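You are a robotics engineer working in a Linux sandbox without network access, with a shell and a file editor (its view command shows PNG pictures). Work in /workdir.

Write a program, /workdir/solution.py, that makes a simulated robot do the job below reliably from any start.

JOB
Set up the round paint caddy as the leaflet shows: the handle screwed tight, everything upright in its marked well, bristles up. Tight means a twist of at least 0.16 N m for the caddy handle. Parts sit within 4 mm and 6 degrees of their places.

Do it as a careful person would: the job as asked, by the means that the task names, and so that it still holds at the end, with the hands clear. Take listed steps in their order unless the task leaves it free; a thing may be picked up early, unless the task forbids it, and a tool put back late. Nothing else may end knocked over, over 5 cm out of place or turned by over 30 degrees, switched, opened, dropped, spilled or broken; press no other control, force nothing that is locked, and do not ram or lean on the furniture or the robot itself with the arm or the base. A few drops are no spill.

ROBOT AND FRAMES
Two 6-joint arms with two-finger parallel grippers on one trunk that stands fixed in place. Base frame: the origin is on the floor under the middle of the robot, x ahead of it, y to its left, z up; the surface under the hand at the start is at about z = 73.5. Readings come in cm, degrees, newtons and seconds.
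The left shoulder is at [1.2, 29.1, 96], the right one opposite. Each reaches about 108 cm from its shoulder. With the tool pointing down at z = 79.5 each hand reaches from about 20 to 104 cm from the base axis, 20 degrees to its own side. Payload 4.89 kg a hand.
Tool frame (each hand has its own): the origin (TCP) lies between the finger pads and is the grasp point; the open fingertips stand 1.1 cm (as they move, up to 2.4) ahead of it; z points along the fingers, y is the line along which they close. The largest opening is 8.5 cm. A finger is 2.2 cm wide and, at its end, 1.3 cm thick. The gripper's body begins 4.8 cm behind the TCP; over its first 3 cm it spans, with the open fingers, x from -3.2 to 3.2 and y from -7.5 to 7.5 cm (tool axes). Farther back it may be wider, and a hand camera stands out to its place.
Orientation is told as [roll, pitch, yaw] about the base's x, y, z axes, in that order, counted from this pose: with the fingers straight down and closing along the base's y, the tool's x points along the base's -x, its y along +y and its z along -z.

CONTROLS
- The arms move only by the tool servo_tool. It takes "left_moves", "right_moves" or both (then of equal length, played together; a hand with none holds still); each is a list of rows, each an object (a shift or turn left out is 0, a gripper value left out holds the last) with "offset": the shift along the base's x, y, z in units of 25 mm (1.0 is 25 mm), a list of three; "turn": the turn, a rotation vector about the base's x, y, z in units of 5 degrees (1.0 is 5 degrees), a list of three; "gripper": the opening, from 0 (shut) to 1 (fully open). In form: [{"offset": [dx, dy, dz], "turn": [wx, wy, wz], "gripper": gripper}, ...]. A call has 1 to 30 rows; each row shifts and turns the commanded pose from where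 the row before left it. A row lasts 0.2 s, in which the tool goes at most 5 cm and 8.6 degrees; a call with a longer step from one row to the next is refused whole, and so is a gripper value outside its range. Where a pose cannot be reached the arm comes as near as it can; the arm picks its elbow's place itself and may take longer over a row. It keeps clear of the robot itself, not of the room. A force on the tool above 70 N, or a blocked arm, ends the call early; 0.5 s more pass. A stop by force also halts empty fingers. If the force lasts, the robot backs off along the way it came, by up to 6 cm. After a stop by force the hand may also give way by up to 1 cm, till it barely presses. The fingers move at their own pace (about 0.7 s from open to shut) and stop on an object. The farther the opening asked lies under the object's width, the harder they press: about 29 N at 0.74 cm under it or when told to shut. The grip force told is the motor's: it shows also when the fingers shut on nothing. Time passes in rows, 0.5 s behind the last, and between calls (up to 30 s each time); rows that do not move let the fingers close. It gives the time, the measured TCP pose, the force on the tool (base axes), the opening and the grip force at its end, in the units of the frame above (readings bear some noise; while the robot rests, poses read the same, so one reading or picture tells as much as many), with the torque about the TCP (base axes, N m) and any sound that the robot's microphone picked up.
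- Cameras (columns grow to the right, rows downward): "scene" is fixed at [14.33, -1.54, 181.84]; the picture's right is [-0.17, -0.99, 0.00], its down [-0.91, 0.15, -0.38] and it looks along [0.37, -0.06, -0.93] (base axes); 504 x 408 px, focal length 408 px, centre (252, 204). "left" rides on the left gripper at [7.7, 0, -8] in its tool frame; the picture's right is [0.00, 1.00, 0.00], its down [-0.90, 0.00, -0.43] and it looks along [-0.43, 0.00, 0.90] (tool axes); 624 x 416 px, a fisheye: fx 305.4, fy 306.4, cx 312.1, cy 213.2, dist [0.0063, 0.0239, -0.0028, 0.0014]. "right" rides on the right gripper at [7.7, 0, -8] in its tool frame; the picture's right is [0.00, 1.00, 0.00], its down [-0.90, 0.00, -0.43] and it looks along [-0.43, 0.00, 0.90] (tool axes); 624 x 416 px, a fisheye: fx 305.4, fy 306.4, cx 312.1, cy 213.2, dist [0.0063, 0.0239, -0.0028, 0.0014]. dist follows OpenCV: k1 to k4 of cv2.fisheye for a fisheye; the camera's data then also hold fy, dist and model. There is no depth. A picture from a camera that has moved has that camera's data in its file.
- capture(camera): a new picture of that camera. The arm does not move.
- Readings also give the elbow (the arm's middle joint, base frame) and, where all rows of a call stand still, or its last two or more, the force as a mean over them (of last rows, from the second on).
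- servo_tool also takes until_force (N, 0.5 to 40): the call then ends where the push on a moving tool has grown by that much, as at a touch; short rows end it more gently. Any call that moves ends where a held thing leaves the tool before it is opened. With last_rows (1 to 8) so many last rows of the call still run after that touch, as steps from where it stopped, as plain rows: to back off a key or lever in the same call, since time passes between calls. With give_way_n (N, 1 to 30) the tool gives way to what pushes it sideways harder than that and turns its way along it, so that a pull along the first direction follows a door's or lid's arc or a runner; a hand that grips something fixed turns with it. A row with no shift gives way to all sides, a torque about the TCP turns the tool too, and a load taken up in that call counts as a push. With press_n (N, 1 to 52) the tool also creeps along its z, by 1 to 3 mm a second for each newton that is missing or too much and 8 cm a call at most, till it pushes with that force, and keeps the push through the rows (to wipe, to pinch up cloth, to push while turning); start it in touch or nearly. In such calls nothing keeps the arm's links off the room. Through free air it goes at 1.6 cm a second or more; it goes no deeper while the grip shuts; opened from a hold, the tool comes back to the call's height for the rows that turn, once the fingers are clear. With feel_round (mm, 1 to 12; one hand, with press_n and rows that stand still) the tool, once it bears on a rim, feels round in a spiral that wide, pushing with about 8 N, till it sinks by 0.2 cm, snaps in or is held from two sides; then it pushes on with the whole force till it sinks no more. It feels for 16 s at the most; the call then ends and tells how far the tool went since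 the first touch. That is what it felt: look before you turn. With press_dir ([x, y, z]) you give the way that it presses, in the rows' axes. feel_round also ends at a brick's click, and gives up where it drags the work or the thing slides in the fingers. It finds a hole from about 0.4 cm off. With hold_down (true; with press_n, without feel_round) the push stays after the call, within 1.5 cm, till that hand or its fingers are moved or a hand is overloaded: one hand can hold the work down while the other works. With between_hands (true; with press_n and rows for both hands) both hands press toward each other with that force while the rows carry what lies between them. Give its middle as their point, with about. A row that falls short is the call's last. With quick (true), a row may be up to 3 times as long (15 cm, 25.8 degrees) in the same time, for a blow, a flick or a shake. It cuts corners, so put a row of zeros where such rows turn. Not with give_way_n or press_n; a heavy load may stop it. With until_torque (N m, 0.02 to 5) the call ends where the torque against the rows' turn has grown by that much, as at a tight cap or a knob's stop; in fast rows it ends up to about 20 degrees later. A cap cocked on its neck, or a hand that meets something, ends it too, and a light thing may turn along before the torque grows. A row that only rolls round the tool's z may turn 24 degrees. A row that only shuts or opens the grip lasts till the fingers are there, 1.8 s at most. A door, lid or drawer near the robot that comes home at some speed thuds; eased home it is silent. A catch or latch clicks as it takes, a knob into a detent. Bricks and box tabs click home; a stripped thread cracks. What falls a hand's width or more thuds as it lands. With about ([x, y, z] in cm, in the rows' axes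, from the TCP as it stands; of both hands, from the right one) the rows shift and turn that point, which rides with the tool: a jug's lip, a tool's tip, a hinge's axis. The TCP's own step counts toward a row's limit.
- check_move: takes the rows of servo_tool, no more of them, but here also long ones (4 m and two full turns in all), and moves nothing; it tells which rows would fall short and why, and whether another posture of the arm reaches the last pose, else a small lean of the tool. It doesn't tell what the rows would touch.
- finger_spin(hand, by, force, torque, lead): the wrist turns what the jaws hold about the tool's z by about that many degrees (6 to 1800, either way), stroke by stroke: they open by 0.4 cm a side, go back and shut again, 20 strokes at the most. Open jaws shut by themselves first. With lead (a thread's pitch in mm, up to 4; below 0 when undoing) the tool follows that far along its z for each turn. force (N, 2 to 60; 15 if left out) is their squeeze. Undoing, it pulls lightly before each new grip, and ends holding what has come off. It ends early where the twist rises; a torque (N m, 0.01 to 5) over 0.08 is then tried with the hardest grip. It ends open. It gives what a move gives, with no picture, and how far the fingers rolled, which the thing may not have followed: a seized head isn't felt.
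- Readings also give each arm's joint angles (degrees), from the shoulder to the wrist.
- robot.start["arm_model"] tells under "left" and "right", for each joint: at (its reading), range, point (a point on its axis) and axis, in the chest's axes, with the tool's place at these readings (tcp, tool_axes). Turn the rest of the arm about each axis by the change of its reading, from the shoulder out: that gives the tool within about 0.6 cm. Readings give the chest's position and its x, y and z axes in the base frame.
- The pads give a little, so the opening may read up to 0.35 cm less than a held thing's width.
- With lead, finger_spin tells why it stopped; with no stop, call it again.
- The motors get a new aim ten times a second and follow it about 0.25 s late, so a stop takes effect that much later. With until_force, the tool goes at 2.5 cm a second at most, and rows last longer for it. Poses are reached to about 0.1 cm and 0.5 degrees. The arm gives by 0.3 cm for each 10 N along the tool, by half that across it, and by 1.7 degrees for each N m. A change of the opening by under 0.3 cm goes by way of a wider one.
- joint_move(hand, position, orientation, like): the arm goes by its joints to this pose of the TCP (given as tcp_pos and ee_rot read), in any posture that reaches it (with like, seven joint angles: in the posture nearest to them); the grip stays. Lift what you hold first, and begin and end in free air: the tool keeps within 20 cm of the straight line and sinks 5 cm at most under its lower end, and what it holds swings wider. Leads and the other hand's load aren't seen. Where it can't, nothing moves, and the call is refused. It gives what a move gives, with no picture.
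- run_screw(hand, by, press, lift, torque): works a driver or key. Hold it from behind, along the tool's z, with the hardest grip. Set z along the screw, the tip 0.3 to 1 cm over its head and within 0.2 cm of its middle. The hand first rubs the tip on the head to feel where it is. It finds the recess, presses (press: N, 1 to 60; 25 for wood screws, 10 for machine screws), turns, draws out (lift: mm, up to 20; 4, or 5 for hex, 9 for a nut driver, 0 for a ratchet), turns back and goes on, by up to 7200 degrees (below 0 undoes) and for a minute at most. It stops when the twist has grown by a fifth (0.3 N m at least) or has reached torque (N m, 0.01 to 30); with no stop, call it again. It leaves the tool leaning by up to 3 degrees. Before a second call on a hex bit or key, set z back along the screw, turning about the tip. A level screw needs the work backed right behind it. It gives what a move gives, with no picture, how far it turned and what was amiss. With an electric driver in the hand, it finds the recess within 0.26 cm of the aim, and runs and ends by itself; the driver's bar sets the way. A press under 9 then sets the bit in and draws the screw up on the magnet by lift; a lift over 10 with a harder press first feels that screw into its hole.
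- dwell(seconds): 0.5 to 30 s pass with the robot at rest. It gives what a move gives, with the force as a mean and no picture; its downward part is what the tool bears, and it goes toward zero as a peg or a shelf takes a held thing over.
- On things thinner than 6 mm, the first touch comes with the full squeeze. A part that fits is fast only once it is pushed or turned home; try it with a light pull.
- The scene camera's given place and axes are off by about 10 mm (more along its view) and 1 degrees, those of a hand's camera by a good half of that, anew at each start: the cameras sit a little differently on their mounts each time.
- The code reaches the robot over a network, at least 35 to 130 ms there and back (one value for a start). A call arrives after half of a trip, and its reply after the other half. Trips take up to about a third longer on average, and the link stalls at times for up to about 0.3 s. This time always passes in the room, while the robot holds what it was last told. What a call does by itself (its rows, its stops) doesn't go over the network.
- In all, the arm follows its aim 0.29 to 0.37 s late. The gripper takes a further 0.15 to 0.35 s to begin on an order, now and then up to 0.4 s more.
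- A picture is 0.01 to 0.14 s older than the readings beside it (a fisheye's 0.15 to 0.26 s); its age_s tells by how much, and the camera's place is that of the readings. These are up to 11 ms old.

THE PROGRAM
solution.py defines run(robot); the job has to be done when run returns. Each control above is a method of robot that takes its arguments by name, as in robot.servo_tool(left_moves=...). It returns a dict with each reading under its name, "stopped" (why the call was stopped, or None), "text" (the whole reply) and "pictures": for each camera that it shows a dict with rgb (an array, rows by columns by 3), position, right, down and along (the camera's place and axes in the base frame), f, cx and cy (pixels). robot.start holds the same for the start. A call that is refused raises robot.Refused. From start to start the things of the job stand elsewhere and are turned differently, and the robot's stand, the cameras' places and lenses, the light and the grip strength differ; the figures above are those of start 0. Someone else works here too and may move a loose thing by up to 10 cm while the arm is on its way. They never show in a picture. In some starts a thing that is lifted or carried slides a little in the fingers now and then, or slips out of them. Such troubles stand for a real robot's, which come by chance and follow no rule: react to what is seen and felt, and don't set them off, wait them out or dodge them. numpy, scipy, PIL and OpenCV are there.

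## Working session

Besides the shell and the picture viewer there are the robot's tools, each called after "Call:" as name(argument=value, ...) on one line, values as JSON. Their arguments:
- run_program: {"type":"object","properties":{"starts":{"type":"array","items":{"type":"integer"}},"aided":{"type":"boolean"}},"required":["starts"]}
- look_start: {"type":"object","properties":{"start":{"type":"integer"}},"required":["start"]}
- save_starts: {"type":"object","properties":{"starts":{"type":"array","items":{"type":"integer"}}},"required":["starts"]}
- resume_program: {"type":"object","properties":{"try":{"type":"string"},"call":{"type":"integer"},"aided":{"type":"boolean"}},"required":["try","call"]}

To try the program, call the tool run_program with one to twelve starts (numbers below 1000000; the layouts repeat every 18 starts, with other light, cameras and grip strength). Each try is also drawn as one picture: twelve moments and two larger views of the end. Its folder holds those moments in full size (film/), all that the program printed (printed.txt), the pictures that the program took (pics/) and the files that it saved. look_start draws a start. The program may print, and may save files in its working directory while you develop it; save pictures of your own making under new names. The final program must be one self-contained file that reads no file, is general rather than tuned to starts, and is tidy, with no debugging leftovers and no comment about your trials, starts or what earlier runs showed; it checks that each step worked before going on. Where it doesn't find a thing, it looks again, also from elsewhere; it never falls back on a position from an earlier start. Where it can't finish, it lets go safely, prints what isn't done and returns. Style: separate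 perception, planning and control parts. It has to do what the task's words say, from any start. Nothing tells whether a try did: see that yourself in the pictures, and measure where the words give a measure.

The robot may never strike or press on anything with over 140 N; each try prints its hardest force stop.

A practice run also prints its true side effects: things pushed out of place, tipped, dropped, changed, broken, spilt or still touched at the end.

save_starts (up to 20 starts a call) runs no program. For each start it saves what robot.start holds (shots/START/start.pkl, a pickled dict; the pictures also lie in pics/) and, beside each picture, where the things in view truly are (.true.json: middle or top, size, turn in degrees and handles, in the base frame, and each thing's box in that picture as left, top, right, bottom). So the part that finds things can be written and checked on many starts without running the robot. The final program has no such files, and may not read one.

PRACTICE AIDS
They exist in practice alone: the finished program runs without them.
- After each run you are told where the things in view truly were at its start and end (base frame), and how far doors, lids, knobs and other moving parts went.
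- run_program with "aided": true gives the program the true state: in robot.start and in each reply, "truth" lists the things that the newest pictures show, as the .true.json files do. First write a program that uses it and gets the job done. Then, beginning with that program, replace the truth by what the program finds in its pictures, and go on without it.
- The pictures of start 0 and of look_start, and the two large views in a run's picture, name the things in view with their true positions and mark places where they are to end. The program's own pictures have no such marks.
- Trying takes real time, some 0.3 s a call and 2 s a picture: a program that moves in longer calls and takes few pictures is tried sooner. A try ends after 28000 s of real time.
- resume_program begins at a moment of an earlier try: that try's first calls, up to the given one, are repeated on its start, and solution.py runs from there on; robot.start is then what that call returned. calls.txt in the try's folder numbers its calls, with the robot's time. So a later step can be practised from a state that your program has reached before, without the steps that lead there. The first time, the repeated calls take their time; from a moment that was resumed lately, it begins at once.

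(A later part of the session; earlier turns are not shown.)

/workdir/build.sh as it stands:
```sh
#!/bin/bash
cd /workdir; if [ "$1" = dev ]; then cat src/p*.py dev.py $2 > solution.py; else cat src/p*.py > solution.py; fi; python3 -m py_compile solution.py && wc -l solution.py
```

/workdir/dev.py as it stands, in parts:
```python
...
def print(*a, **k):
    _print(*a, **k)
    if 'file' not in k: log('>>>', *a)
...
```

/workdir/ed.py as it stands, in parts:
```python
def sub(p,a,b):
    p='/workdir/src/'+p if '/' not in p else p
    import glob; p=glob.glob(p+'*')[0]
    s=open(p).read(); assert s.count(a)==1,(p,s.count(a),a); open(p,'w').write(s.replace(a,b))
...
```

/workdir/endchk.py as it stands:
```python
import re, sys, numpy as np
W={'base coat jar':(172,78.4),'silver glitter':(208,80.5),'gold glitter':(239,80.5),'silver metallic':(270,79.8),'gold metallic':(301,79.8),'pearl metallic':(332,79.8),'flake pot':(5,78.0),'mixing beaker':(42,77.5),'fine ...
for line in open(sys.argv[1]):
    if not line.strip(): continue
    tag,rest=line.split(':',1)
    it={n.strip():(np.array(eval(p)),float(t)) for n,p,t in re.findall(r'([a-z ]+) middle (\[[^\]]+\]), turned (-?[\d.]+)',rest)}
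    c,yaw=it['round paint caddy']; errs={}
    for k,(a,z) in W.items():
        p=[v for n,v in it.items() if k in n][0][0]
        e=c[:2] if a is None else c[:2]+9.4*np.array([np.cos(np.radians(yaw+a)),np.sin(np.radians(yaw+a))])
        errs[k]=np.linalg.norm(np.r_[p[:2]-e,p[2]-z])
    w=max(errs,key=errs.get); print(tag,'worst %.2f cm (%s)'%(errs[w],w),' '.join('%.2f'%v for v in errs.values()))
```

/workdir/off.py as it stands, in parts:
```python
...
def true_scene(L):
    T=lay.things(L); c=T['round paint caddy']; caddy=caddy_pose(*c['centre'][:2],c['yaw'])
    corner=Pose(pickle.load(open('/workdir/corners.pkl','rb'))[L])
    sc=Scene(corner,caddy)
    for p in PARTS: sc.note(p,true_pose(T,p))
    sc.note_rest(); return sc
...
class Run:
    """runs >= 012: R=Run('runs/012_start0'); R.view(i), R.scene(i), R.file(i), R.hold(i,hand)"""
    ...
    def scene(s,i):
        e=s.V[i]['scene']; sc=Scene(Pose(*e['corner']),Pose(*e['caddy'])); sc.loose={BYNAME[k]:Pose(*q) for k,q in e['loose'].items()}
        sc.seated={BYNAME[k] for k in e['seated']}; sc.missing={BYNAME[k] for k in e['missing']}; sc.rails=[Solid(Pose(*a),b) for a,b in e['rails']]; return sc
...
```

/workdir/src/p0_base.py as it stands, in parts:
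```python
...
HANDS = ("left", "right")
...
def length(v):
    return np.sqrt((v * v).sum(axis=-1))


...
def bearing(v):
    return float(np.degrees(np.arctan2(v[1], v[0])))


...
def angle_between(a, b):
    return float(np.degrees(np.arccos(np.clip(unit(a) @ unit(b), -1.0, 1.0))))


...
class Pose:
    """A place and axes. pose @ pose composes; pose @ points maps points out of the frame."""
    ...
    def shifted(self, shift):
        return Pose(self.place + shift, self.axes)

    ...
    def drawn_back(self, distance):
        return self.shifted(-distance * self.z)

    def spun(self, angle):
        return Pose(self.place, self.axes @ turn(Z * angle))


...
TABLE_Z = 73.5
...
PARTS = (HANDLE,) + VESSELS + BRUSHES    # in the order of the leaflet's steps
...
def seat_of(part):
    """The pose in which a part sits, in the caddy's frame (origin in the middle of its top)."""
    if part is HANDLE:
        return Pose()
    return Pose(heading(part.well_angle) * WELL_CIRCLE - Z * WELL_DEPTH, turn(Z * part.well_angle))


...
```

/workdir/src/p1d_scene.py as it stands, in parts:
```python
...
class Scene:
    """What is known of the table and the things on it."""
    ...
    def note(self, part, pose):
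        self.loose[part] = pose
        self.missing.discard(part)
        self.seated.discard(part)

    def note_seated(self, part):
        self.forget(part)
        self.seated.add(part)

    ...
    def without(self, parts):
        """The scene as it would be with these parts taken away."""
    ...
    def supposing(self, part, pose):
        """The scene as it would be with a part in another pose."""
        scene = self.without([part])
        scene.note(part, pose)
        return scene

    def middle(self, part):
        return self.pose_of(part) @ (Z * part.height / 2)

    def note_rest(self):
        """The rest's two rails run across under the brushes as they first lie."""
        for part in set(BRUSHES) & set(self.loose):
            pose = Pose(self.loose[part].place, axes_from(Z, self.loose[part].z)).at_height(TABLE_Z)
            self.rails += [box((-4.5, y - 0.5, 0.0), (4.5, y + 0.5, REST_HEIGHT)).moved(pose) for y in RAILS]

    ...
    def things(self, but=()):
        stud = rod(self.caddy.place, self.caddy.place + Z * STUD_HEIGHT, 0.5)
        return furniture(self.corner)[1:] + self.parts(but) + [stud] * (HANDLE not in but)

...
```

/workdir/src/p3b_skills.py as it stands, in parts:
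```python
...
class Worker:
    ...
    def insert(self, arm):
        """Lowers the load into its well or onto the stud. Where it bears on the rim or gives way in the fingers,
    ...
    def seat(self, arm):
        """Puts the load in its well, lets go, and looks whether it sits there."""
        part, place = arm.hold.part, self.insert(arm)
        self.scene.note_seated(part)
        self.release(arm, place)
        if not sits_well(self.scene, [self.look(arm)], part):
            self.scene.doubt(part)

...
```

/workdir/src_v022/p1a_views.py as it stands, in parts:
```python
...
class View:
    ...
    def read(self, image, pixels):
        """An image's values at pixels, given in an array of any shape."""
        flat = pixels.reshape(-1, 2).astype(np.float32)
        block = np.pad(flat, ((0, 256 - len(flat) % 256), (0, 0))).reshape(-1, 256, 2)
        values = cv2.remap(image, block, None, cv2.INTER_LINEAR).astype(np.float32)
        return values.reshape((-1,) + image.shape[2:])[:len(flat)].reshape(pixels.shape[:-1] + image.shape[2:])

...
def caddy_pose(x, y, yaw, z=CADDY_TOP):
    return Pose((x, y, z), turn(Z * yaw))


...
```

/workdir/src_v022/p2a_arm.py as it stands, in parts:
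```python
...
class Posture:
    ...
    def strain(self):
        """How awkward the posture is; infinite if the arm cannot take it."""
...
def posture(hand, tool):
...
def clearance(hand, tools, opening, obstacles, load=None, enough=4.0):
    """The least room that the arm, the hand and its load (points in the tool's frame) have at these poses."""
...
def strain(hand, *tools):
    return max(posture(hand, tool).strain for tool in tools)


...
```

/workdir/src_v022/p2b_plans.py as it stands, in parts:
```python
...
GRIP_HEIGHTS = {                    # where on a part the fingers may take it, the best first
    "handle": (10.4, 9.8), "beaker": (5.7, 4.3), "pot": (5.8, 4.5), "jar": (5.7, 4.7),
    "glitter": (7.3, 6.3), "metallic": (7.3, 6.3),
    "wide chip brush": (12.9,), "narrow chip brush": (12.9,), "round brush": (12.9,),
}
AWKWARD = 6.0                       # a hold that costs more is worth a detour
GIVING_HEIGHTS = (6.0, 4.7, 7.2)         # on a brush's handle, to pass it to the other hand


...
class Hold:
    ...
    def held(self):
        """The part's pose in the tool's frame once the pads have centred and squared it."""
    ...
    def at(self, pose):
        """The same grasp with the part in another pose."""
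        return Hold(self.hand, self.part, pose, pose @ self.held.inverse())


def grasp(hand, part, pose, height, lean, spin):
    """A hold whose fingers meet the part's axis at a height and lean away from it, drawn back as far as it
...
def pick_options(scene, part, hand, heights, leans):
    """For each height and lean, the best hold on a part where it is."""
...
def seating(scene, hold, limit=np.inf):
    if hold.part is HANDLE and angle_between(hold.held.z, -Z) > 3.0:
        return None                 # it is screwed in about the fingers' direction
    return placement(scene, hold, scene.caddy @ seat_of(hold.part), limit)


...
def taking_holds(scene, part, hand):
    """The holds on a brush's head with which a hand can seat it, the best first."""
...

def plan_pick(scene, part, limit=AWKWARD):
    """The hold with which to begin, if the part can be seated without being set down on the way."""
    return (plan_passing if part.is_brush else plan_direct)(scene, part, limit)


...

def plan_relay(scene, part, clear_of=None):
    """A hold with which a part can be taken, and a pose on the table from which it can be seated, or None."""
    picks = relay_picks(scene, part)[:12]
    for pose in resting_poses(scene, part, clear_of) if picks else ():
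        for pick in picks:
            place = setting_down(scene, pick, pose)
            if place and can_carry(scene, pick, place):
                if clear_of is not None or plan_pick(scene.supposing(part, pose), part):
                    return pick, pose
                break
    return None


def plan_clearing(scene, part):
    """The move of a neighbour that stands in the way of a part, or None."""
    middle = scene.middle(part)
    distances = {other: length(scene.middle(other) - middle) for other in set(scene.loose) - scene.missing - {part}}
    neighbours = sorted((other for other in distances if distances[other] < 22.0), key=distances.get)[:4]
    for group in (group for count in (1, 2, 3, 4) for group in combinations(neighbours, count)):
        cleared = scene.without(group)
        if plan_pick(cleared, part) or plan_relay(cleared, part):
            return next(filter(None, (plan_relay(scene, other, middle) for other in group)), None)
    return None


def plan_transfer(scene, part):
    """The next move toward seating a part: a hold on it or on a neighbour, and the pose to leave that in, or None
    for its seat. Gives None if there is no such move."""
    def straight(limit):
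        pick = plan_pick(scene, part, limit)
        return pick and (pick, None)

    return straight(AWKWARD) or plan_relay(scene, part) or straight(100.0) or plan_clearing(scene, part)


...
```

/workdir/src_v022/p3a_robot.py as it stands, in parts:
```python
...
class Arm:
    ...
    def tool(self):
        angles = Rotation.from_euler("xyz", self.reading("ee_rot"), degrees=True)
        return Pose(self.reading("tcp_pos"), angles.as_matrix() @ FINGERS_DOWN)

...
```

```bash
cd /workdir && export OMP_NUM_THREADS=1 OPENBLAS_NUM_THREADS=1 && grep -E "PLAN|caddy v|END" runs/023_start184/log.txt | cut -c1-170 | tail -8; grep -E "PLAN|END" runs/024_start202/log.txt | cut -c1-170 | tail -6; cat > /tmp/a.py <<'E'
exec(open('/workdir/off.py').read())
import time
sc=true_scene(4); print(sc.corner.place, sc.caddy.place, bearing(sc.caddy.x))
for r in ('runs/023_start184','runs/024_start202'):
    R=Run(r); s=R.scene(len(R.V)-1); print(s.corner.place,s.caddy.place,bearing(s.caddy.x))
for p in PARTS[:10]: sc.note_seated(p)
part=PARTS[10]
for h in HANDS:
    print(h,'taking',[(round(angle_between(t.held.z,-Z)),round(t.cost,1), round(posture(h,t.tool).stretch,1)) for t in taking_holds(sc,part,h)])
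    print(h,'picks',[(round(t.cost,1), round(posture(h,t.tool).stretch,1)) for t in pick_options(sc,part,h,GIVING_HEIGHTS,[90])])
rng=np.random.default_rng(0)
for k in range(14):
    s=sc.without([]); s.corner=sc.corner.shifted(np.r_[rng.normal(0,.4,2),0]); s.caddy=Pose(sc.caddy.place+np.r_[rng.normal(0,.12,2),0],sc.caddy.axes).spun(rng.normal(0,.5))
    print((s.corner.place-sc.corner.place)[:2],(s.caddy.place-sc.caddy.place)[:2],[[(round(angle_between(t.held.z,-Z)),round(t.cost,1)) for t in taking_holds(s,part,h)] for h in HANDS], bool(plan_transfer(s,part)))
E
python3 /tmp/a.py
```

```text
[276] PLAN gold metallic  left lean 15 cost 0.9  t 569.6 cpu 42 mem 321 18:32
[302] PLAN silver metallic  right lean 0 cost 0.5  t 612.7 cpu 43 mem 321 18:32
[330] PLAN wide brush  right lean 90 cost 2.2  t 658.9 cpu 44 mem 321 18:33
[378] PLAN narrow brush  right lean 75 cost 2.3 relay [70.2  21.2  73.92] t 743.4 cpu 51 mem 321 18:34
[405] PLAN narrow brush  left lean 90 cost 3.4  t 793.2 cpu 53 mem 321 18:34
[453] PLAN fine brush  right lean 90 cost 5.3 relay [70.2  21.2  73.92] t 875.4 cpu 60 mem 321 18:35
[477] PLAN fine brush  left lean 90 cost 3.4  t 923.7 cpu 62 mem 321 18:35
[541] END t 1033.5 cpu 68
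[298] PLAN wide brush  right lean 90 cost 2.2  t 621.7 cpu 40 mem 320 18:49
[340] PLAN narrow brush  right lean 75 cost 2.3 relay [70.14 21.45 73.92] t 701.9 cpu 49 mem 320 18:50
[361] PLAN narrow brush  left lean 90 cost 3.4  t 747.1 cpu 51 mem 320 18:50
[405] PLAN fine brush  right lean 90 cost 5.4 relay [70.14 21.45 73.92] t 824.9 cpu 60 mem 320 18:52
[425] PLAN fine brush  left lean 90 cost 3.4  t 869.6 cpu 62 mem 320 18:52
[486] END t 981.4 cpu 71
[60.43 50.97 73.5 ] [82.1 -8.9 77.9] -90.0
[60.2 50.8 73.5] [82.05 -8.79 77.9 ] -90.06267203300014
[60.14 51.05 73.5 ] [82.06 -8.81 77.9 ] -89.92665065329064
left taking []
left picks []
right taking [(40, 6.0, 79.7), (50, 7.4, 79.3)]
right picks [(np.float64(2.4), 73.9), (np.float64(4.1), 73.5), (np.float64(5.2), 74.4)]
[ 0.05 -0.05] [0.08 0.01] [[], [(40, 6.0), (50, 7.4)]] True
[0.14 0.52] [ 0.11 -0.08] [[], [(40, 5.9), (50, 7.3)]] True
[-0.25  0.02] [-0.28 -0.03] [[], [(40, 5.8), (50, 7.1)]] True
[-0.29 -0.22] [-0.04  0.05] [[], [(40, 6.1), (50, 7.5)]] False
[-0.05  0.55] [-0.08  0.04] [[], [(40, 6.0), (50, 7.5)]] False
[ 0.04 -0.3 ] [-0.11 -0.05] [[], [(40, 6.0), (50, 7.4)]] True
[-0.4  -0.08] [-0.02  0.06] [[], [(40, 6.0), (50, 7.4)]] False
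[ 0.14 -0.26] [-0.02  0.09] [[], [(40, 6.1), (50, 7.6)]] False
[-0.5   0.61] [0.16 0.09] [[], [(40, 6.1), (50, 7.5)]] False
[-0.13  0.58] [0.24 0.22] [[], [(50, 7.7)]] False
[ 0.14 -0.48] [-0.    0.08] [[], [(40, 5.9), (50, 7.2)]] True
[0.16 0.17] [ 0.08 -0.14] [[], [(40, 6.0), (50, 7.4)]] True
[-0.17 -0.47] [ 0.21 -0.06] [[], [(40, 6.1), (50, 7.5)]] False
[-0.1   0.63] [0.16 0.08] [[], [(40, 5.9), (50, 7.2)]] True
```

```bash
cd /workdir && export OMP_NUM_THREADS=1 OPENBLAS_NUM_THREADS=1 && cp -r src src_v028 && cat ed.py && python3 - <<'E'
from ed import *
sub('p2b','''def plan_pick(scene, part, limit=AWKWARD):''','''def plan_pick(scene, part, limit):''')
sub('p2b','''def plan_relay(scene, part, clear_of=None):
    """A hold with which a part can be taken, and a pose on the table from which it can be seated, or None."""
''','''def plan_relay(scene, part, limit, clear_of=None):
    """A hold with which a part can be taken, and a pose on the table from which it can be seated (or that is
    away from the place `clear_of`), or None."""
''')
sub('p2b','''plan_pick(scene.supposing(part, pose), part):''','''plan_pick(scene.supposing(part, pose), part, limit):''')
sub('p2b','''        if plan_pick(cleared, part) or plan_relay(cleared, part):
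            return next(filter(None, (plan_relay(scene, other, middle) for other in group)), None)''','''        if plan_pick(cleared, part, HOPELESS) or plan_relay(cleared, part, HOPELESS):
            return next(filter(None, (plan_relay(scene, other, HOPELESS, middle) for other in group)), None)''')
sub('p2b','''    def straight(limit):
        pick = plan_pick(scene, part, limit)
        return pick and (pick, None)

    return straight(AWKWARD) or plan_relay(scene, part) or straight(100.0) or plan_clearing(scene, part)
''','''    for limit in (AWKWARD, HOPELESS):
        pick = plan_pick(scene, part, limit)
        plan = (pick, None) if pick else plan_relay(scene, part, limit)
        if plan:
            return plan
    return plan_clearing(scene, part)
''')
sub('p2b','''AWKWARD = 6.0                       # a hold that costs more is worth a detour
GIVING_HEIGHTS = (6.0, 4.7, 7.2)         # on a brush's handle, to pass it to the other hand''','''GIVING_HEIGHTS = (6.0, 4.7, 7.2)    # on a brush's handle, to pass it to the other hand
AWKWARD, HOPELESS = 6.0, 100.0      # costs of a hold: from which a detour pays, and from which it is of no use''')
E
grep -n "plan_pick\|plan_relay" src/*.py; python3 /tmp/a.py | tail -14; cat > /tmp/b.py <<'E'
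exec(open('/workdir/off.py').read())
for L in range(18):
    sc=true_scene(L); c=sc.corner.place; 
    print(L,c[:2].round(1),'caddy',sc.caddy.place[:2],(sc.caddy.place-c)[:2].round(1),round(bearing(sc.caddy.x)),'fine',(sc.middle(PARTS[11])-c)[:2].round(1),round(bearing(sc.loose[PARTS[11]].z)), 'parts x',np.round([min((sc.middle(p)-c)[0] for p in PARTS[:9]),max((sc.middle(p)-c)[0] for p in PARTS[:9])]),'y',np.round([min((sc.middle(p)-c)[1] for p in PARTS[:9]),max((sc.middle(p)-c)[1] for p in PARTS[:9])]))
E
python3 /tmp/b.py
```

```text
def sub(p,a,b):
    p='/workdir/src/'+p if '/' not in p else p
    import glob; p=glob.glob(p+'*')[0]
    s=open(p).read(); assert s.count(a)==1,(p,s.count(a),a); open(p,'w').write(s.replace(a,b))
def between(p,a,b,new):
    import glob; p=glob.glob('/workdir/src/'+p+'*')[0]; s=open(p).read(); i=s.index(a); j=s.index(b,i) if b else len(s); open(p,'w').write(s[:i]+new+s[j:])
src/p2b_plans.py:210:def plan_pick(scene, part, limit):
src/p2b_plans.py:257:def plan_relay(scene, part, limit, clear_of=None):
src/p2b_plans.py:265:                if clear_of is not None or plan_pick(scene.supposing(part, pose), part, limit):
src/p2b_plans.py:278:        if plan_pick(cleared, part, HOPELESS) or plan_relay(cleared, part, HOPELESS):
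src/p2b_plans.py:279:            return next(filter(None, (plan_relay(scene, other, HOPELESS, middle) for other in group)), None)
src/p2b_plans.py:287:        pick = plan_pick(scene, part, limit)
src/p2b_plans.py:288:        plan = (pick, None) if pick else plan_relay(scene, part, limit)
[ 0.05 -0.05] [0.08 0.01] [[], [(40, 6.0), (50, 7.4)]] True
[0.14 0.52] [ 0.11 -0.08] [[], [(40, 5.9), (50, 7.3)]] True
[-0.25  0.02] [-0.28 -0.03] [[], [(40, 5.8), (50, 7.1)]] True
[-0.29 -0.22] [-0.04  0.05] [[], [(40, 6.1), (50, 7.5)]] True
[-0.05  0.55] [-0.08  0.04] [[], [(40, 6.0), (50, 7.5)]] True
[ 0.04 -0.3 ] [-0.11 -0.05] [[], [(40, 6.0), (50, 7.4)]] True
[-0.4  -0.08] [-0.02  0.06] [[], [(40, 6.0), (50, 7.4)]] True
[ 0.14 -0.26] [-0.02  0.09] [[], [(40, 6.1), (50, 7.6)]] True
[-0.5   0.61] [0.16 0.09] [[], [(40, 6.1), (50, 7.5)]] True
[-0.13  0.58] [0.24 0.22] [[], [(50, 7.7)]] True
[ 0.14 -0.48] [-0.    0.08] [[], [(40, 5.9), (50, 7.2)]] True
[0.16 0.17] [ 0.08 -0.14] [[], [(40, 6.0), (50, 7.4)]] True
[-0.17 -0.47] [ 0.21 -0.06] [[], [(40, 6.1), (50, 7.5)]] True
[-0.1   0.63] [0.16 0.08] [[], [(40, 5.9), (50, 7.2)]] True
0 [40.3 55.9] caddy [58.5 -6. ] [ 18.2 -61.9] -90 fine [ 31.8 -85.2] -80 parts x [ 3. 21.] y [-102.  -16.]
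1 [50.3 70.8] caddy [70.  10.1] [ 19.7 -60.7] -92 fine [ 35.3 -85.4] -92 parts x [ 7. 18.] y [-102.  -13.]
2 [55.2 60.8] caddy [72.1 -0.2] [ 16.9 -61. ] -87 fine [ 36.1 -84.9] -84 parts x [ 6. 19.] y [-102.  -16.]
3 [55.4 60.8] caddy [74.   0.4] [ 18.6 -60.4] -94 fine [ 36.9 -84.8] -77 parts x [ 5. 19.] y [-101.  -18.]
4 [60.4 51. ] caddy [82.1 -8.9] [ 21.7 -59.9] -90 fine [ 34.8 -92.4] -107 parts x [ 5. 18.] y [-101.  -22.]
5 [50.4 60.8] caddy [68.5 -1. ] [ 18.1 -61.8] -90 fine [ 33.5 -85.3] -85 parts x [ 3. 30.] y [-101.  -20.]
6 [45.3 65.7] caddy [61.1  4.7] [ 15.8 -61. ] -92 fine [ 36.2 -88.4] -93 parts x [ 9. 37.] y [-101.  -22.]
7 [50.4 51. ] caddy [ 68.5 -11. ] [ 18.1 -62. ] -90 fine [ 36.6 -89.7] -93 parts x [ 2. 17.] y [-100.  -17.]
8 [55.4 70.8] caddy [73.5  9. ] [ 18.1 -61.8] -90 fine [ 34.4 -90.4] -89 parts x [ 2. 16.] y [-99. -22.]
9 [60.3 60.9] caddy [82.9 -1.5] [ 22.6 -62.4] 0 fine [ 37.2 -91. ] -96 parts x [ 3. 19.] y [-103.  -18.]
10 [45.5 65.8] caddy [65.6  4.5] [ 20.1 -61.3] 6 fine [ 36.7 -85.9] -86 parts x [ 3. 17.] y [-101.  -17.]
11 [40.4 65.8] caddy [63.3  4.1] [ 22.9 -61.7] -178 fine [ 34.8 -85.6] -87 parts x [ 1. 19.] y [-96. -27.]
12 [45.4 70.7] caddy [66.1  9.3] [ 20.7 -61.4] 91 fine [ 36.5 -87.4] -93 parts x [ 3. 19.] y [-99. -21.]
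13 [55.5 55.8] caddy [75.6 -4.8] [ 20.1 -60.6] -93 fine [ 33.2 -89. ] -88 parts x [ 2. 23.] y [-103.  -24.]
14 [55.4 60.8] caddy [73.1 -0.7] [ 17.7 -61.5] -92 fine [ 36.4 -86.1] -90 parts x [ 5. 19.] y [-98. -15.]
15 [60.4 55.6] caddy [78.5 -6. ] [ 18.1 -61.6] -90 fine [ 36.6 -88.1] -102 parts x [ 5. 22.] y [-99. -21.]
16 [45.3 65.9] caddy [62.2  3.8] [ 16.9 -62.1] -92 fine [ 29.5 -88.7] -97 parts x [ 4. 35.] y [-103.  -25.]
17 [55.4 50.8] caddy [ 73.5 -11. ] [ 18.1 -61.8] -90 fine [ 35.8 -88.8] -106 parts x [ 5. 18.] y [-101.  -20.]
```

```bash
cd /workdir && export OMP_NUM_THREADS=1 OPENBLAS_NUM_THREADS=1 && cat > mc2.py <<'E'
"""whole-job planner Monte Carlo: mc2.py mode n seed ; mode near|wide"""
exec(open('/workdir/off.py').read())
import time
def case(mode,k):
    rng=np.random.default_rng(k); L=k%18; sc=true_scene(L); n=lambda s:np.r_[rng.normal(0,s,2),0]
    if mode=='wide':
        d=np.array([rng.choice([40.4,45.4,50.4,55.4,60.4]),rng.choice([50.9,55.9,60.9,65.9,70.9]),TABLE_Z])-sc.corner.place
        sc.corner=sc.corner.shifted(d); sc.loose={p:q.shifted(d) for p,q in sc.loose.items()}
        for _ in range(50):
            c=Pose(sc.caddy.place+d+n(1.0)).spun(rng.choice([-90,-90,0,90,180])+rng.normal(0,3))
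            if min(length((sc.middle(p)-c.place)[:2])-p.radius for p in PARTS[:9])>14.2: break
        sc.caddy=c
    sc.corner=sc.corner.shifted(n(.35)); sc.caddy=sc.caddy.shifted(n(.12)).spun(rng.normal(0,.4))
    sc.loose={p:q.shifted(n(.12)) for p,q in sc.loose.items()}; sc.rails=[]; sc.note_rest()
    return L,sc
def job(sc):
    out=[]
    for part in PARTS:
        steps=[]
        for _ in range(7):
            r=plan_transfer(sc,part)
            if not r: steps.append('FAIL'); break
            pick,rest=r; steps.append(('' if pick.part is part else 'clear:'+pick.part.name+' ')+pick.hand[0]+'%.0f/%.1f'%(angle_between(pick.held.z,-Z),pick.cost))
            if not rest: break
            sc.note(pick.part,rest)
        else: steps.append('FAIL')
        if len(steps)>2 or 'FAIL' in steps: out.append((part.name,steps))
        elif len(steps)>1: out.append(part.name[:4])
        sc.note_seated(part)
    return out
if __name__=='__main__':
  mode,n,seed=sys.argv[1],int(sys.argv[2]),int(sys.argv[3]); cv2.setNumThreads(1)
  for k in range(seed,seed+n):
    L,sc=case(mode,k); t=time.process_time(); o=job(sc)
    print(k,'L',L,sc.corner.place[:2].round(),sc.caddy.place[:2].round(1),round(bearing(sc.caddy.x)),o,'%.0fs'%(time.process_time()-t),flush=True)
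E
(timeout 1500 python3 mc2.py near 108 0 > /tmp/near.txt 2>&1 &) ; (timeout 1500 python3 mc2.py wide 100 1000 > /tmp/wide.txt 2>&1 &) ; sleep 570; wc -l /tmp/near.txt /tmp/wide.txt; grep -E "FAIL|Error|\(" /tmp/near.txt /tmp/wide.txt | cut -c1-250
```

```text
  60 /tmp/near.txt
  62 /tmp/wide.txt
 122 total
```

```bash
sleep 420; wc -l /tmp/near.txt /tmp/wide.txt; grep -E "FAIL|Error|\(" /tmp/near.txt /tmp/wide.txt | cut -c1-250; grep -v "\[\]" /tmp/wide.txt | cut -c1-150 | head -30
```

```text
 107 /tmp/near.txt
  98 /tmp/wide.txt
 205 total
/tmp/wide.txt:1073 L 11 [50. 56.] [74.1 -7. ] 87 [('silver metallic', ['FAIL'])] 119s
1010 L 2 [55. 51.] [ 73.  -10.5] -88 ['narr', 'fine'] 11s
1014 L 6 [50. 61.] [65.5  0.3] -90 ['silv'] 10s
1016 L 8 [55. 56.] [74.6 -4.8] -89 ['fine'] 10s
1017 L 9 [61. 71.] [80.9  7.3] -88 ['fine'] 12s
1022 L 14 [61. 51.] [77.2 -9.2] -91 ['narr', 'fine'] 11s
1026 L 0 [55. 51.] [ 74.1 -10. ] -178 ['wide'] 9s
1027 L 1 [56. 51.] [ 75.6 -10.9] -88 ['mixi', 'narr', 'fine'] 14s
1032 L 6 [51. 71.] [68.   7.8] 4 ['silv'] 9s
1041 L 15 [60. 72.] [79.   9.3] 2 ['cadd'] 8s
1043 L 17 [56. 51.] [ 73.8 -10.7] -91 ['narr', 'fine'] 10s
1049 L 5 [61. 56.] [77.8 -6. ] -88 ['narr', 'fine'] 10s
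1050 L 6 [45. 61.] [61.4  0.3] -89 ['silv'] 10s
1057 L 13 [60. 56.] [78.7 -6. ] -90 ['narr', 'fine'] 9s
1058 L 14 [60. 51.] [78.6 -9.1] -95 ['narr', 'fine'] 10s
1059 L 15 [55. 61.] [74.7 -1.7] -87 ['fine'] 9s
1061 L 17 [60. 66.] [78.3  4.9] -94 ['narr'] 7s
1064 L 2 [60. 56.] [78.  -5.3] 174 ['wide'] 7s
1066 L 4 [60. 61.] [82.4  1.7] 92 ['silv'] 8s
1068 L 6 [40. 71.] [56.3 10. ] 1 ['silv'] 10s
1071 L 9 [55. 56.] [79.6 -5.5] -178 ['wide'] 8s
1072 L 10 [55. 61.] [76.1 -0.6] -91 ['fine'] 9s
1073 L 11 [50. 56.] [74.1 -7. ] 87 [('silver metallic', ['FAIL'])] 119s
1075 L 13 [60. 66.] [79.8  5.4] -88 ['fine'] 10s
1078 L 16 [60. 71.] [77.2 10. ] 92 ['silv'] 9s
1091 L 11 [56. 51.] [ 78.2 -11.2] -89 ['narr', 'fine'] 11s
1092 L 12 [61. 51.] [ 80.9 -10.5] 178 ['wide'] 9s
```

```bash
cd /workdir && export OMP_NUM_THREADS=1 OPENBLAS_NUM_THREADS=1 && cat > /tmp/c.py <<'E'
import sys; sys.path.insert(0,'/workdir')
__name__='x'
exec(open('/workdir/mc2.py').read())
L,sc=case('wide',1073)
for p in PARTS[:8]: sc.note_seated(p)
part=PARTS[8]; seat=sc.caddy@seat_of(part); print(seat.place, seat.place-sc.corner.place)
for hand in HANDS:
  for h in GRIP_HEIGHTS[part.kind]+(8.3,9.3):
    for lean in (0,15,30,45,60):
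        g=grasp(hand,part,seat,h,lean,0); s=seating(sc,g)
        rooms=[]
        for spin in range(0,360,15):
            q=g.at(seat.spun(spin)); 
            rooms.append((round(clearance(hand,[q.tool.drawn_back(b) for b in (0,3,7)],q.opening,sc.things([part]),enough=1.4),2),spin,round(float(strain(hand,q.tool)),1)))
        print(hand,h,lean,s and round(s.cost,1),sorted([r for r in rooms if r[2]<99])[::-1][:3])
E
python3 /tmp/c.py
```

```text
[83.51 -7.53 74.7 ] [ 33.62 -63.7    1.2 ]
left 7.3 0 None []
left 7.3 15 None [(-0.64, 315, 0.1), (-0.64, 45, 2.3), (-0.67, 300, 0.2)]
left 7.3 30 None [(-0.34, 300, 0.2), (-0.87, 285, 0.4), (-0.93, 315, 0.1)]
left 7.3 45 None [(-0.62, 285, 0.7), (-0.94, 300, 0.4), (-1.02, 345, 0.0)]
left 7.3 60 None [(-0.91, 300, 0.6), (-0.99, 345, 0.0), (-1.08, 285, 1.1)]
left 6.3 0 None []
left 6.3 15 None [(-0.64, 315, 0.1), (-0.64, 45, 2.3), (-0.67, 300, 0.2)]
left 6.3 30 None [(-0.76, 300, 0.2), (-0.86, 285, 0.4), (-0.93, 315, 0.1)]
left 6.3 45 None [(-0.61, 285, 0.7), (-0.9, 300, 0.4), (-1.16, 345, 0.0)]
left 6.3 60 None [(-1.05, 300, 0.6), (-1.31, 0, 0.2), (-1.51, 345, 0.0)]
left 8.3 0 None []
left 8.3 15 None [(-0.24, 300, 0.3), (-0.52, 285, 0.9), (-0.64, 315, 0.1)]
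left 8.3 30 None [(-0.14, 300, 0.2), (-0.58, 285, 0.4), (-0.69, 330, 0.0)]
left 8.3 45 None [(-0.47, 285, 0.7), (-0.54, 300, 0.4), (-1.01, 15, 0.3)]
left 8.3 60 None [(-0.69, 285, 1.1), (-1.02, 0, 0.2), (-1.07, 300, 0.6)]
left 9.3 0 None []
left 9.3 15 None [(-0.16, 300, 0.3), (-0.26, 45, 2.5), (-0.39, 345, 0.0)]
left 9.3 30 None [(0.01, 300, 0.2), (-0.31, 285, 0.4), (-0.33, 315, 0.1)]
left 9.3 45 None [(-0.12, 300, 0.4), (-0.31, 285, 0.7), (-0.7, 330, 0.0)]
left 9.3 60 None [(-0.36, 285, 1.1), (-0.77, 300, 0.6), (-0.99, 0, 0.2)]
right 7.3 0 None [(-0.34, 225, 1.4), (-0.34, 45, 0.0), (-0.65, 315, 0.2)]
right 7.3 15 None [(-0.34, 60, 0.2), (-0.64, 315, 0.3), (-0.64, 45, 0.1)]
right 7.3 30 None [(-0.34, 300, 0.7), (-0.35, 60, 0.3), (-0.59, 75, 0.5)]
right 7.3 45 None [(-0.61, 75, 0.8), (-0.62, 285, 3.1), (-0.94, 300, 1.1)]
right 7.3 60 None [(-0.71, 75, 1.2), (-0.91, 300, 1.7), (-0.94, 60, 0.7)]
right 6.3 0 None [(-0.58, 225, 1.4), (-0.58, 45, 0.0), (-0.65, 315, 0.2)]
right 6.3 15 None [(-0.34, 60, 0.2), (-0.64, 315, 0.3), (-0.64, 45, 0.1)]
right 6.3 30 None [(-0.65, 75, 0.5), (-0.76, 300, 0.7), (-0.76, 60, 0.3)]
right 6.3 45 None [(-0.61, 285, 3.0), (-0.61, 75, 0.8), (-0.9, 300, 1.1)]
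right 6.3 60 None [(-0.96, 75, 1.2), (-1.13, 90, 1.6), (-1.13, 60, 0.7)]
right 8.3 0 None [(-0.28, 315, 0.2), (-0.28, 225, 1.4), (-0.28, 135, 0.8)]
right 8.3 15 None [(-0.0, 60, 0.2), (-0.24, 300, 0.5), (-0.47, 75, 0.3)]
right 8.3 30 None [(-0.14, 300, 0.7), (-0.14, 60, 0.3), (-0.3, 75, 0.5)]
right 8.3 45 None [(-0.42, 75, 0.8), (-0.47, 285, 3.1), (-0.54, 300, 1.1)]
right 8.3 60 None [(-0.69, 75, 1.2), (-0.87, 60, 0.7), (-1.02, 0, 0.1)]
right 9.3 0 None [(-0.1, 315, 0.2), (-0.1, 225, 1.4), (-0.1, 135, 0.8)]
right 9.3 15 None [(0.08, 60, 0.2), (-0.16, 300, 0.5), (-0.26, 45, 0.1)]
right 9.3 30 None [(0.01, 300, 0.7), (0.01, 60, 0.3), (-0.16, 75, 0.5)]
right 9.3 45 None [(0.04, 75, 0.8), (-0.12, 300, 1.1), (-0.12, 60, 0.5)]
right 9.3 60 None [(-0.37, 75, 1.2), (-0.77, 300, 1.7), (-0.77, 60, 0.7)]
```

```bash
cd /workdir && export OMP_NUM_THREADS=1 OPENBLAS_NUM_THREADS=1 && sed -i 's/GRIP_HEIGHTS\[part.kind\]+(8.3,9.3)/(10.0,10.4,10.8)/; s/(0,15,30,45,60)/(0,15,30)/' /tmp/c.py && python3 /tmp/c.py;  grep -E "FAIL|Error|\(" /tmp/near.txt /tmp/wide.txt | cut -c1-250
```

```text
[83.51 -7.53 74.7 ] [ 33.62 -63.7    1.2 ]
left 10.0 0 None []
left 10.0 15 None [(0.05, 300, 0.4), (0.05, 30, 1.6), (-0.05, 0, 0.3)]
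left 10.0 30 None [(0.03, 30, 0.5), (0.01, 300, 0.2), (-0.08, 285, 0.4)]
left 10.4 0 None []
left 10.4 15 None [(0.2, 15, 0.9), (0.05, 330, 0.0), (0.05, 300, 0.4)]
left 10.4 30 None [(0.12, 300, 0.2), (0.05, 330, 0.0), (0.05, 30, 0.5)]
left 10.8 0 None []
left 10.8 15 None [(0.22, 345, 0.0), (0.22, 15, 0.9), (0.08, 0, 0.3)]
left 10.8 30 None [(0.12, 300, 0.2), (0.05, 330, 0.0), (0.05, 285, 0.4)]
right 10.0 0 None [(0.01, 225, 1.4), (0.01, 45, 0.0), (0.01, 30, 0.0)]
right 10.0 15 4.0 [(0.27, 60, 0.2), (0.05, 300, 0.5), (0.05, 30, 0.0)]
right 10.0 30 None [(0.06, 75, 0.5), (0.03, 30, 0.0), (0.01, 300, 0.7)]
right 10.4 0 3.8 [(0.3, 225, 1.4), (0.3, 45, 0.0), (0.21, 345, 0.1)]
right 10.4 15 4.0 [(0.27, 60, 0.2), (0.2, 15, 0.0), (0.05, 330, 0.2)]
right 10.4 30 None [(0.12, 300, 0.7), (0.12, 60, 0.3), (0.06, 75, 0.5)]
right 10.8 0 3.8 [(0.3, 225, 1.4), (0.3, 45, 0.0), (0.26, 315, 0.2)]
right 10.8 15 4.0 [(0.27, 60, 0.2), (0.22, 345, 0.1), (0.22, 15, 0.0)]
right 10.8 30 None [(0.13, 75, 0.5), (0.12, 300, 0.7), (0.12, 60, 0.3)]
/tmp/wide.txt:1073 L 11 [50. 56.] [74.1 -7. ] 87 [('silver metallic', ['FAIL'])] 119s
```

```bash
cd /workdir && export OMP_NUM_THREADS=1 OPENBLAS_NUM_THREADS=1 && cat > /tmp/d.py <<'E'
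exec(open('/workdir/off.py').read())
tx=float(sys.argv[1])
for ty in (51.,71.):
 for yaw in (0,90,180,-90):
  for off in (21.,22.,23.,24.):
    corner=Pose((tx,ty,TABLE_Z)); sc=Scene(corner,caddy_pose(tx+off,ty-61.5,yaw)); sc.missing=set(); out=[]
    for part in PARTS:
        seat=sc.caddy@seat_of(part)
        if part.is_brush: c=[h.cost for hand in HANDS for h in taking_holds(sc,part,hand)]
        else: c=[s.cost for hand in HANDS for lean in (0,15,30,45) for s in [seating(sc,grasp(hand,part,seat,GRIP_HEIGHTS[part.kind][0],lean,0))] if s]
        if not c or min(c)>5: out.append((part.name,c and round(float(min(c)),1)))
        sc.note_seated(part)
    if out: print(tx,ty,yaw,off,out,flush=True)
E
(python3 /tmp/d.py 45.4 > /tmp/d1.txt &); python3 /tmp/d.py 60.4; sleep 20; cat /tmp/d1.txt
```

```text
60.4 51.0 0 23.0 [('fine brush', 5.4)]
60.4 51.0 0 24.0 [('fine brush', 5.8)]
60.4 51.0 90 23.0 [('silver metallic', 5.4)]
60.4 51.0 90 24.0 [('silver metallic', [])]
60.4 51.0 180 23.0 [('silver glitter', 7.1)]
60.4 51.0 180 24.0 [('silver glitter', [])]
60.4 51.0 -90 22.0 [('narrow brush', 6.0)]
60.4 51.0 -90 23.0 [('narrow brush', [])]
60.4 51.0 -90 24.0 [('narrow brush', [])]
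60.4 71.0 90 23.0 [('silver metallic', 5.6)]
60.4 71.0 90 24.0 [('silver metallic', [])]
60.4 71.0 -90 21.0 [('narrow brush', 6.5), ('fine brush', 5.0)]
60.4 71.0 -90 22.0 [('narrow brush', 6.9), ('fine brush', 6.9)]
60.4 71.0 -90 23.0 [('narrow brush', []), ('fine brush', 7.4)]
60.4 71.0 -90 24.0 [('narrow brush', []), ('fine brush', 7.8)]
45.4 51.0 90 24.0 [('silver metallic', [])]
45.4 71.0 90 24.0 [('silver metallic', [])]
```

```bash
cd /workdir && wc -l /tmp/near.txt /tmp/wide.txt && grep -c FAIL /tmp/near.txt /tmp/wide.txt; ./build.sh dev
```

```text
 108 /tmp/near.txt
 100 /tmp/wide.txt
 208 total
/tmp/near.txt:0
/tmp/wide.txt:1
2418 solution.py
```

Call:
run_program(starts=[304,306,310], aided=true)

```text
start 304: the program ran to its end; ended at 1118 s after 555 calls; force stops 0; side effects: none; picture: runs/029_start304/film.png
truly, at the start (base frame, cm): round paint caddy middle [62.2, 3.8, 76.3], turned -92.0 degrees; sealed base coat jar middle [80.5, -1.7, 77.2], turned 93.0 degrees; sealed silver glitter bottle middle [60.9, 22.8, 79.3], turned -33.0 degrees; sealed gold glitter bottle middle [55.1, -24.4, 79.3], turned -176.0 degrees; sealed silver metallic bottle middle [58.8, -36.8, 78.6], turned -12.0 degrees; sealed gold metallic bottle middle [49.6, 21.7, 78.6], turned -85.0 degrees; sealed pearl metallic bottle middle [60.0, 29.4, 78.6], turned -122.0 degrees; sealed flake pot middle [61.8, 41.1, 76.8], turned 153.0 degrees; blue mixing beaker middle [53.4, 37.8, 76.3], turned 39.0 degrees; fine detail brush middle [74.8, -22.8, 75.1], turned -7.0 degrees; narrow chip brush middle [70.3, -22.3, 75.1], turned -7.0 degrees; wide chip brush middle [63.5, -21.5, 75.1], turned -7.0 degrees; caddy handle middle [55.2, -14.7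, 79.1], turned -106.0 degrees; leaflet middle [78.3, 42.0, 86.8], turned -88.0 degrees; little moon picture middle [74.5, -46.5, 79.8], turned -90.0 degrees; brush rest middle [68.4, -21.0, 74.3], turned -97.0 degrees
truly, at the end (base frame, cm): round paint caddy middle [62.2, 3.8, 76.3], turned -92.0 degrees; sealed base coat jar middle [63.9, 13.0, 78.4], turned 127.0 degrees; sealed silver glitter bottle middle [58.2, 12.2, 80.5], turned -73.0 degrees; sealed gold glitter bottle middle [54.3, 8.9, 80.5], turned -150.0 degrees; sealed silver metallic bottle middle [52.8, 4.1, 79.8], turned 91.0 degrees; sealed gold metallic bottle middle [53.9, -0.7, 79.8], turned -102.0 degrees; sealed pearl metallic bottle middle [57.5, -4.3, 79.8], turned -122.0 degrees; sealed flake pot middle [62.6, -5.5, 78.0], turned 122.0 degrees; blue mixing beaker middle [68.1, -3.6, 77.5], turned 18.0 degrees; fine detail brush middle [71.1, 0.8, 83.1], turned -96.0 degrees; narrow chip brush middle [71.6, 4.8, 83.1], turned 96.0 degrees; wide chip brush middle [69.4, 9.8, 83.1], turned -49.0 degrees; caddy handle middle [62.2, 3.8, 83.5], turned -85.0 degrees; brass knob middle [53.0, -44.5, 74.4], turned 90.0 degrees; easel mast middle [59.0, -50.5, 74.2], turned -90.0 degrees; easel mast middle [59.0, -55.5, 74.2], turned -90.0 degrees
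Trying again: the silver glitter slipped out of the fingers.
Trying again: the fingers did not get hold of the fine brush.
The caddy is set up.

start 306: the program ran to its end; ended at 962 s after 493 calls; force stops 0; side effects: none; picture: runs/029_start306/film.png
truly, at the start (base frame, cm): round paint caddy middle [58.5, -6.0, 76.3], turned -90.0 degrees; sealed base coat jar middle [43.1, -26.6, 77.2], turned 142.0 degrees; sealed silver glitter bottle middle [52.8, 27.6, 79.3], turned -42.0 degrees; sealed gold glitter bottle middle [50.8, -46.4, 79.3], turned 131.0 degrees; sealed silver metallic bottle middle [50.5, -24.3, 78.6], turned -87.0 degrees; sealed gold metallic bottle middle [53.1, 11.4, 78.6], turned 113.0 degrees; sealed pearl metallic bottle middle [51.5, 18.2, 78.6], turned 6.0 degrees; sealed flake pot middle [49.0, 40.1, 76.8], turned -11.0 degrees; blue mixing beaker middle [44.5, 18.8, 76.3], turned -174.0 degrees; fine detail brush middle [72.1, -29.3, 75.1], turned 10.0 degrees; narrow chip brush middle [67.7, -30.1, 75.1], turned 10.0 degrees; wide chip brush middle [61.0, -31.3, 75.1], turned 10.0 degrees; caddy handle middle [61.5, -44.3, 79.1], turned -122.0 degrees; little moon picture middle [69.5, -56.5, 79.8], turned -90.0 degrees; brass knob middle [55.0, -54.5, 74.4], turned 90.0 degrees; picture holder middle [69.5, -56.5, 75.0], turned -90.0 degrees
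truly, at the end (base frame, cm): round paint caddy middle [58.5, -6.0, 76.3], turned -90.0 degrees; sealed base coat jar middle [59.8, 3.2, 78.4], turned 134.0 degrees; sealed silver glitter bottle middle [54.1, 2.4, 80.5], turned -59.0 degrees; sealed gold glitter bottle middle [50.6, -1.2, 80.5], turned -171.0 degrees; sealed silver metallic bottle middle [49.2, -6.0, 79.8], turned -133.0 degrees; sealed gold metallic bottle middle [50.4, -10.9, 79.8], turned 99.0 degrees; sealed pearl metallic bottle middle [54.1, -14.2, 79.8], turned -38.0 degrees; sealed flake pot middle [59.3, -15.3, 78.0], turned -36.0 degrees; blue mixing beaker middle [64.8, -13.0, 77.5], turned 169.0 degrees; fine detail brush middle [67.4, -8.6, 83.1], turned -90.0 degrees; narrow chip brush middle [67.8, -4.5, 83.1], turned -81.0 degrees; wide chip brush middle [65.3, 0.4, 83.1], turned -47.0 degrees; caddy handle middle [58.5, -6.0, 83.5], turned -89.0 degrees; brass knob middle [48.0, -54.5, 74.4], turned 90.0 degrees; brass knob middle [55.0, -54.5, 74.4], turned 90.0 degrees; easel mast middle [54.0, -60.5, 74.2], turned -90.0 degrees
The caddy is set up.

start 310: the program ran to its end; ended at 1083 s after 560 calls; force stops 0; side effects: none; picture: runs/029_start310/film.png
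truly, at the start (base frame, cm): round paint caddy middle [82.1, -8.9, 76.3], turned -90.0 degrees; sealed base coat jar middle [68.2, -32.7, 77.2], turned -75.0 degrees; sealed silver glitter bottle middle [75.9, 8.7, 79.3], turned 50.0 degrees; sealed gold glitter bottle middle [65.0, -49.6, 79.3], turned -100.0 degrees; sealed silver metallic bottle middle [66.9, -41.7, 78.6], turned -12.0 degrees; sealed gold metallic bottle middle [76.7, 28.2, 78.6], turned 88.0 degrees; sealed pearl metallic bottle middle [78.1, 19.3, 78.6], turned -156.0 degrees; sealed flake pot middle [69.4, 28.9, 76.8], turned -94.0 degrees; blue mixing beaker middle [68.9, 16.0, 76.3], turned 98.0 degrees; fine detail brush middle [95.2, -41.4, 75.1], turned -17.0 degrees; narrow chip brush middle [90.9, -40.1, 75.1], turned -17.0 degrees; wide chip brush middle [84.4, -38.0, 75.1], turned -17.0 degrees; caddy handle middle [75.5, -30.0, 79.1], turned -82.0 degrees; leaflet middle [94.0, 27.6, 86.8], turned -91.0 degrees
truly, at the end (base frame, cm): round paint caddy middle [82.1, -8.8, 76.3], turned -90.0 degrees; sealed base coat jar middle [83.3, 0.6, 78.4], turned -7.0 degrees; sealed silver glitter bottle middle [77.6, -0.5, 80.5], turned 93.0 degrees; sealed gold glitter bottle middle [74.1, -3.9, 80.5], turned -41.0 degrees; sealed silver metallic bottle middle [72.6, -8.8, 79.8], turned 93.0 degrees; sealed gold metallic bottle middle [74.1, -13.6, 79.8], turned 59.0 degrees; sealed pearl metallic bottle middle [77.7, -17.2, 79.8], turned -169.0 degrees; sealed flake pot middle [83.0, -18.1, 78.0], turned -120.0 degrees; blue mixing beaker middle [88.4, -15.8, 77.5], turned 81.0 degrees; fine detail brush middle [91.1, -11.4, 83.1], turned 11.0 degrees; narrow chip brush middle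 [91.4, -7.3, 83.1], turned 99.0 degrees; wide chip brush middle [88.9, -2.5, 83.1], turned 133.0 degrees; caddy handle middle [82.1, -8.8, 83.5], turned -62.0 degrees; brass knob middle [68.0, -59.5, 74.4], turned 90.0 degrees; brass knob middle [75.0, -59.5, 74.4], turned 90.0 degrees; easel mast middle [74.0, -65.5, 74.2], turned -90.0 degrees
The caddy is set up.
```

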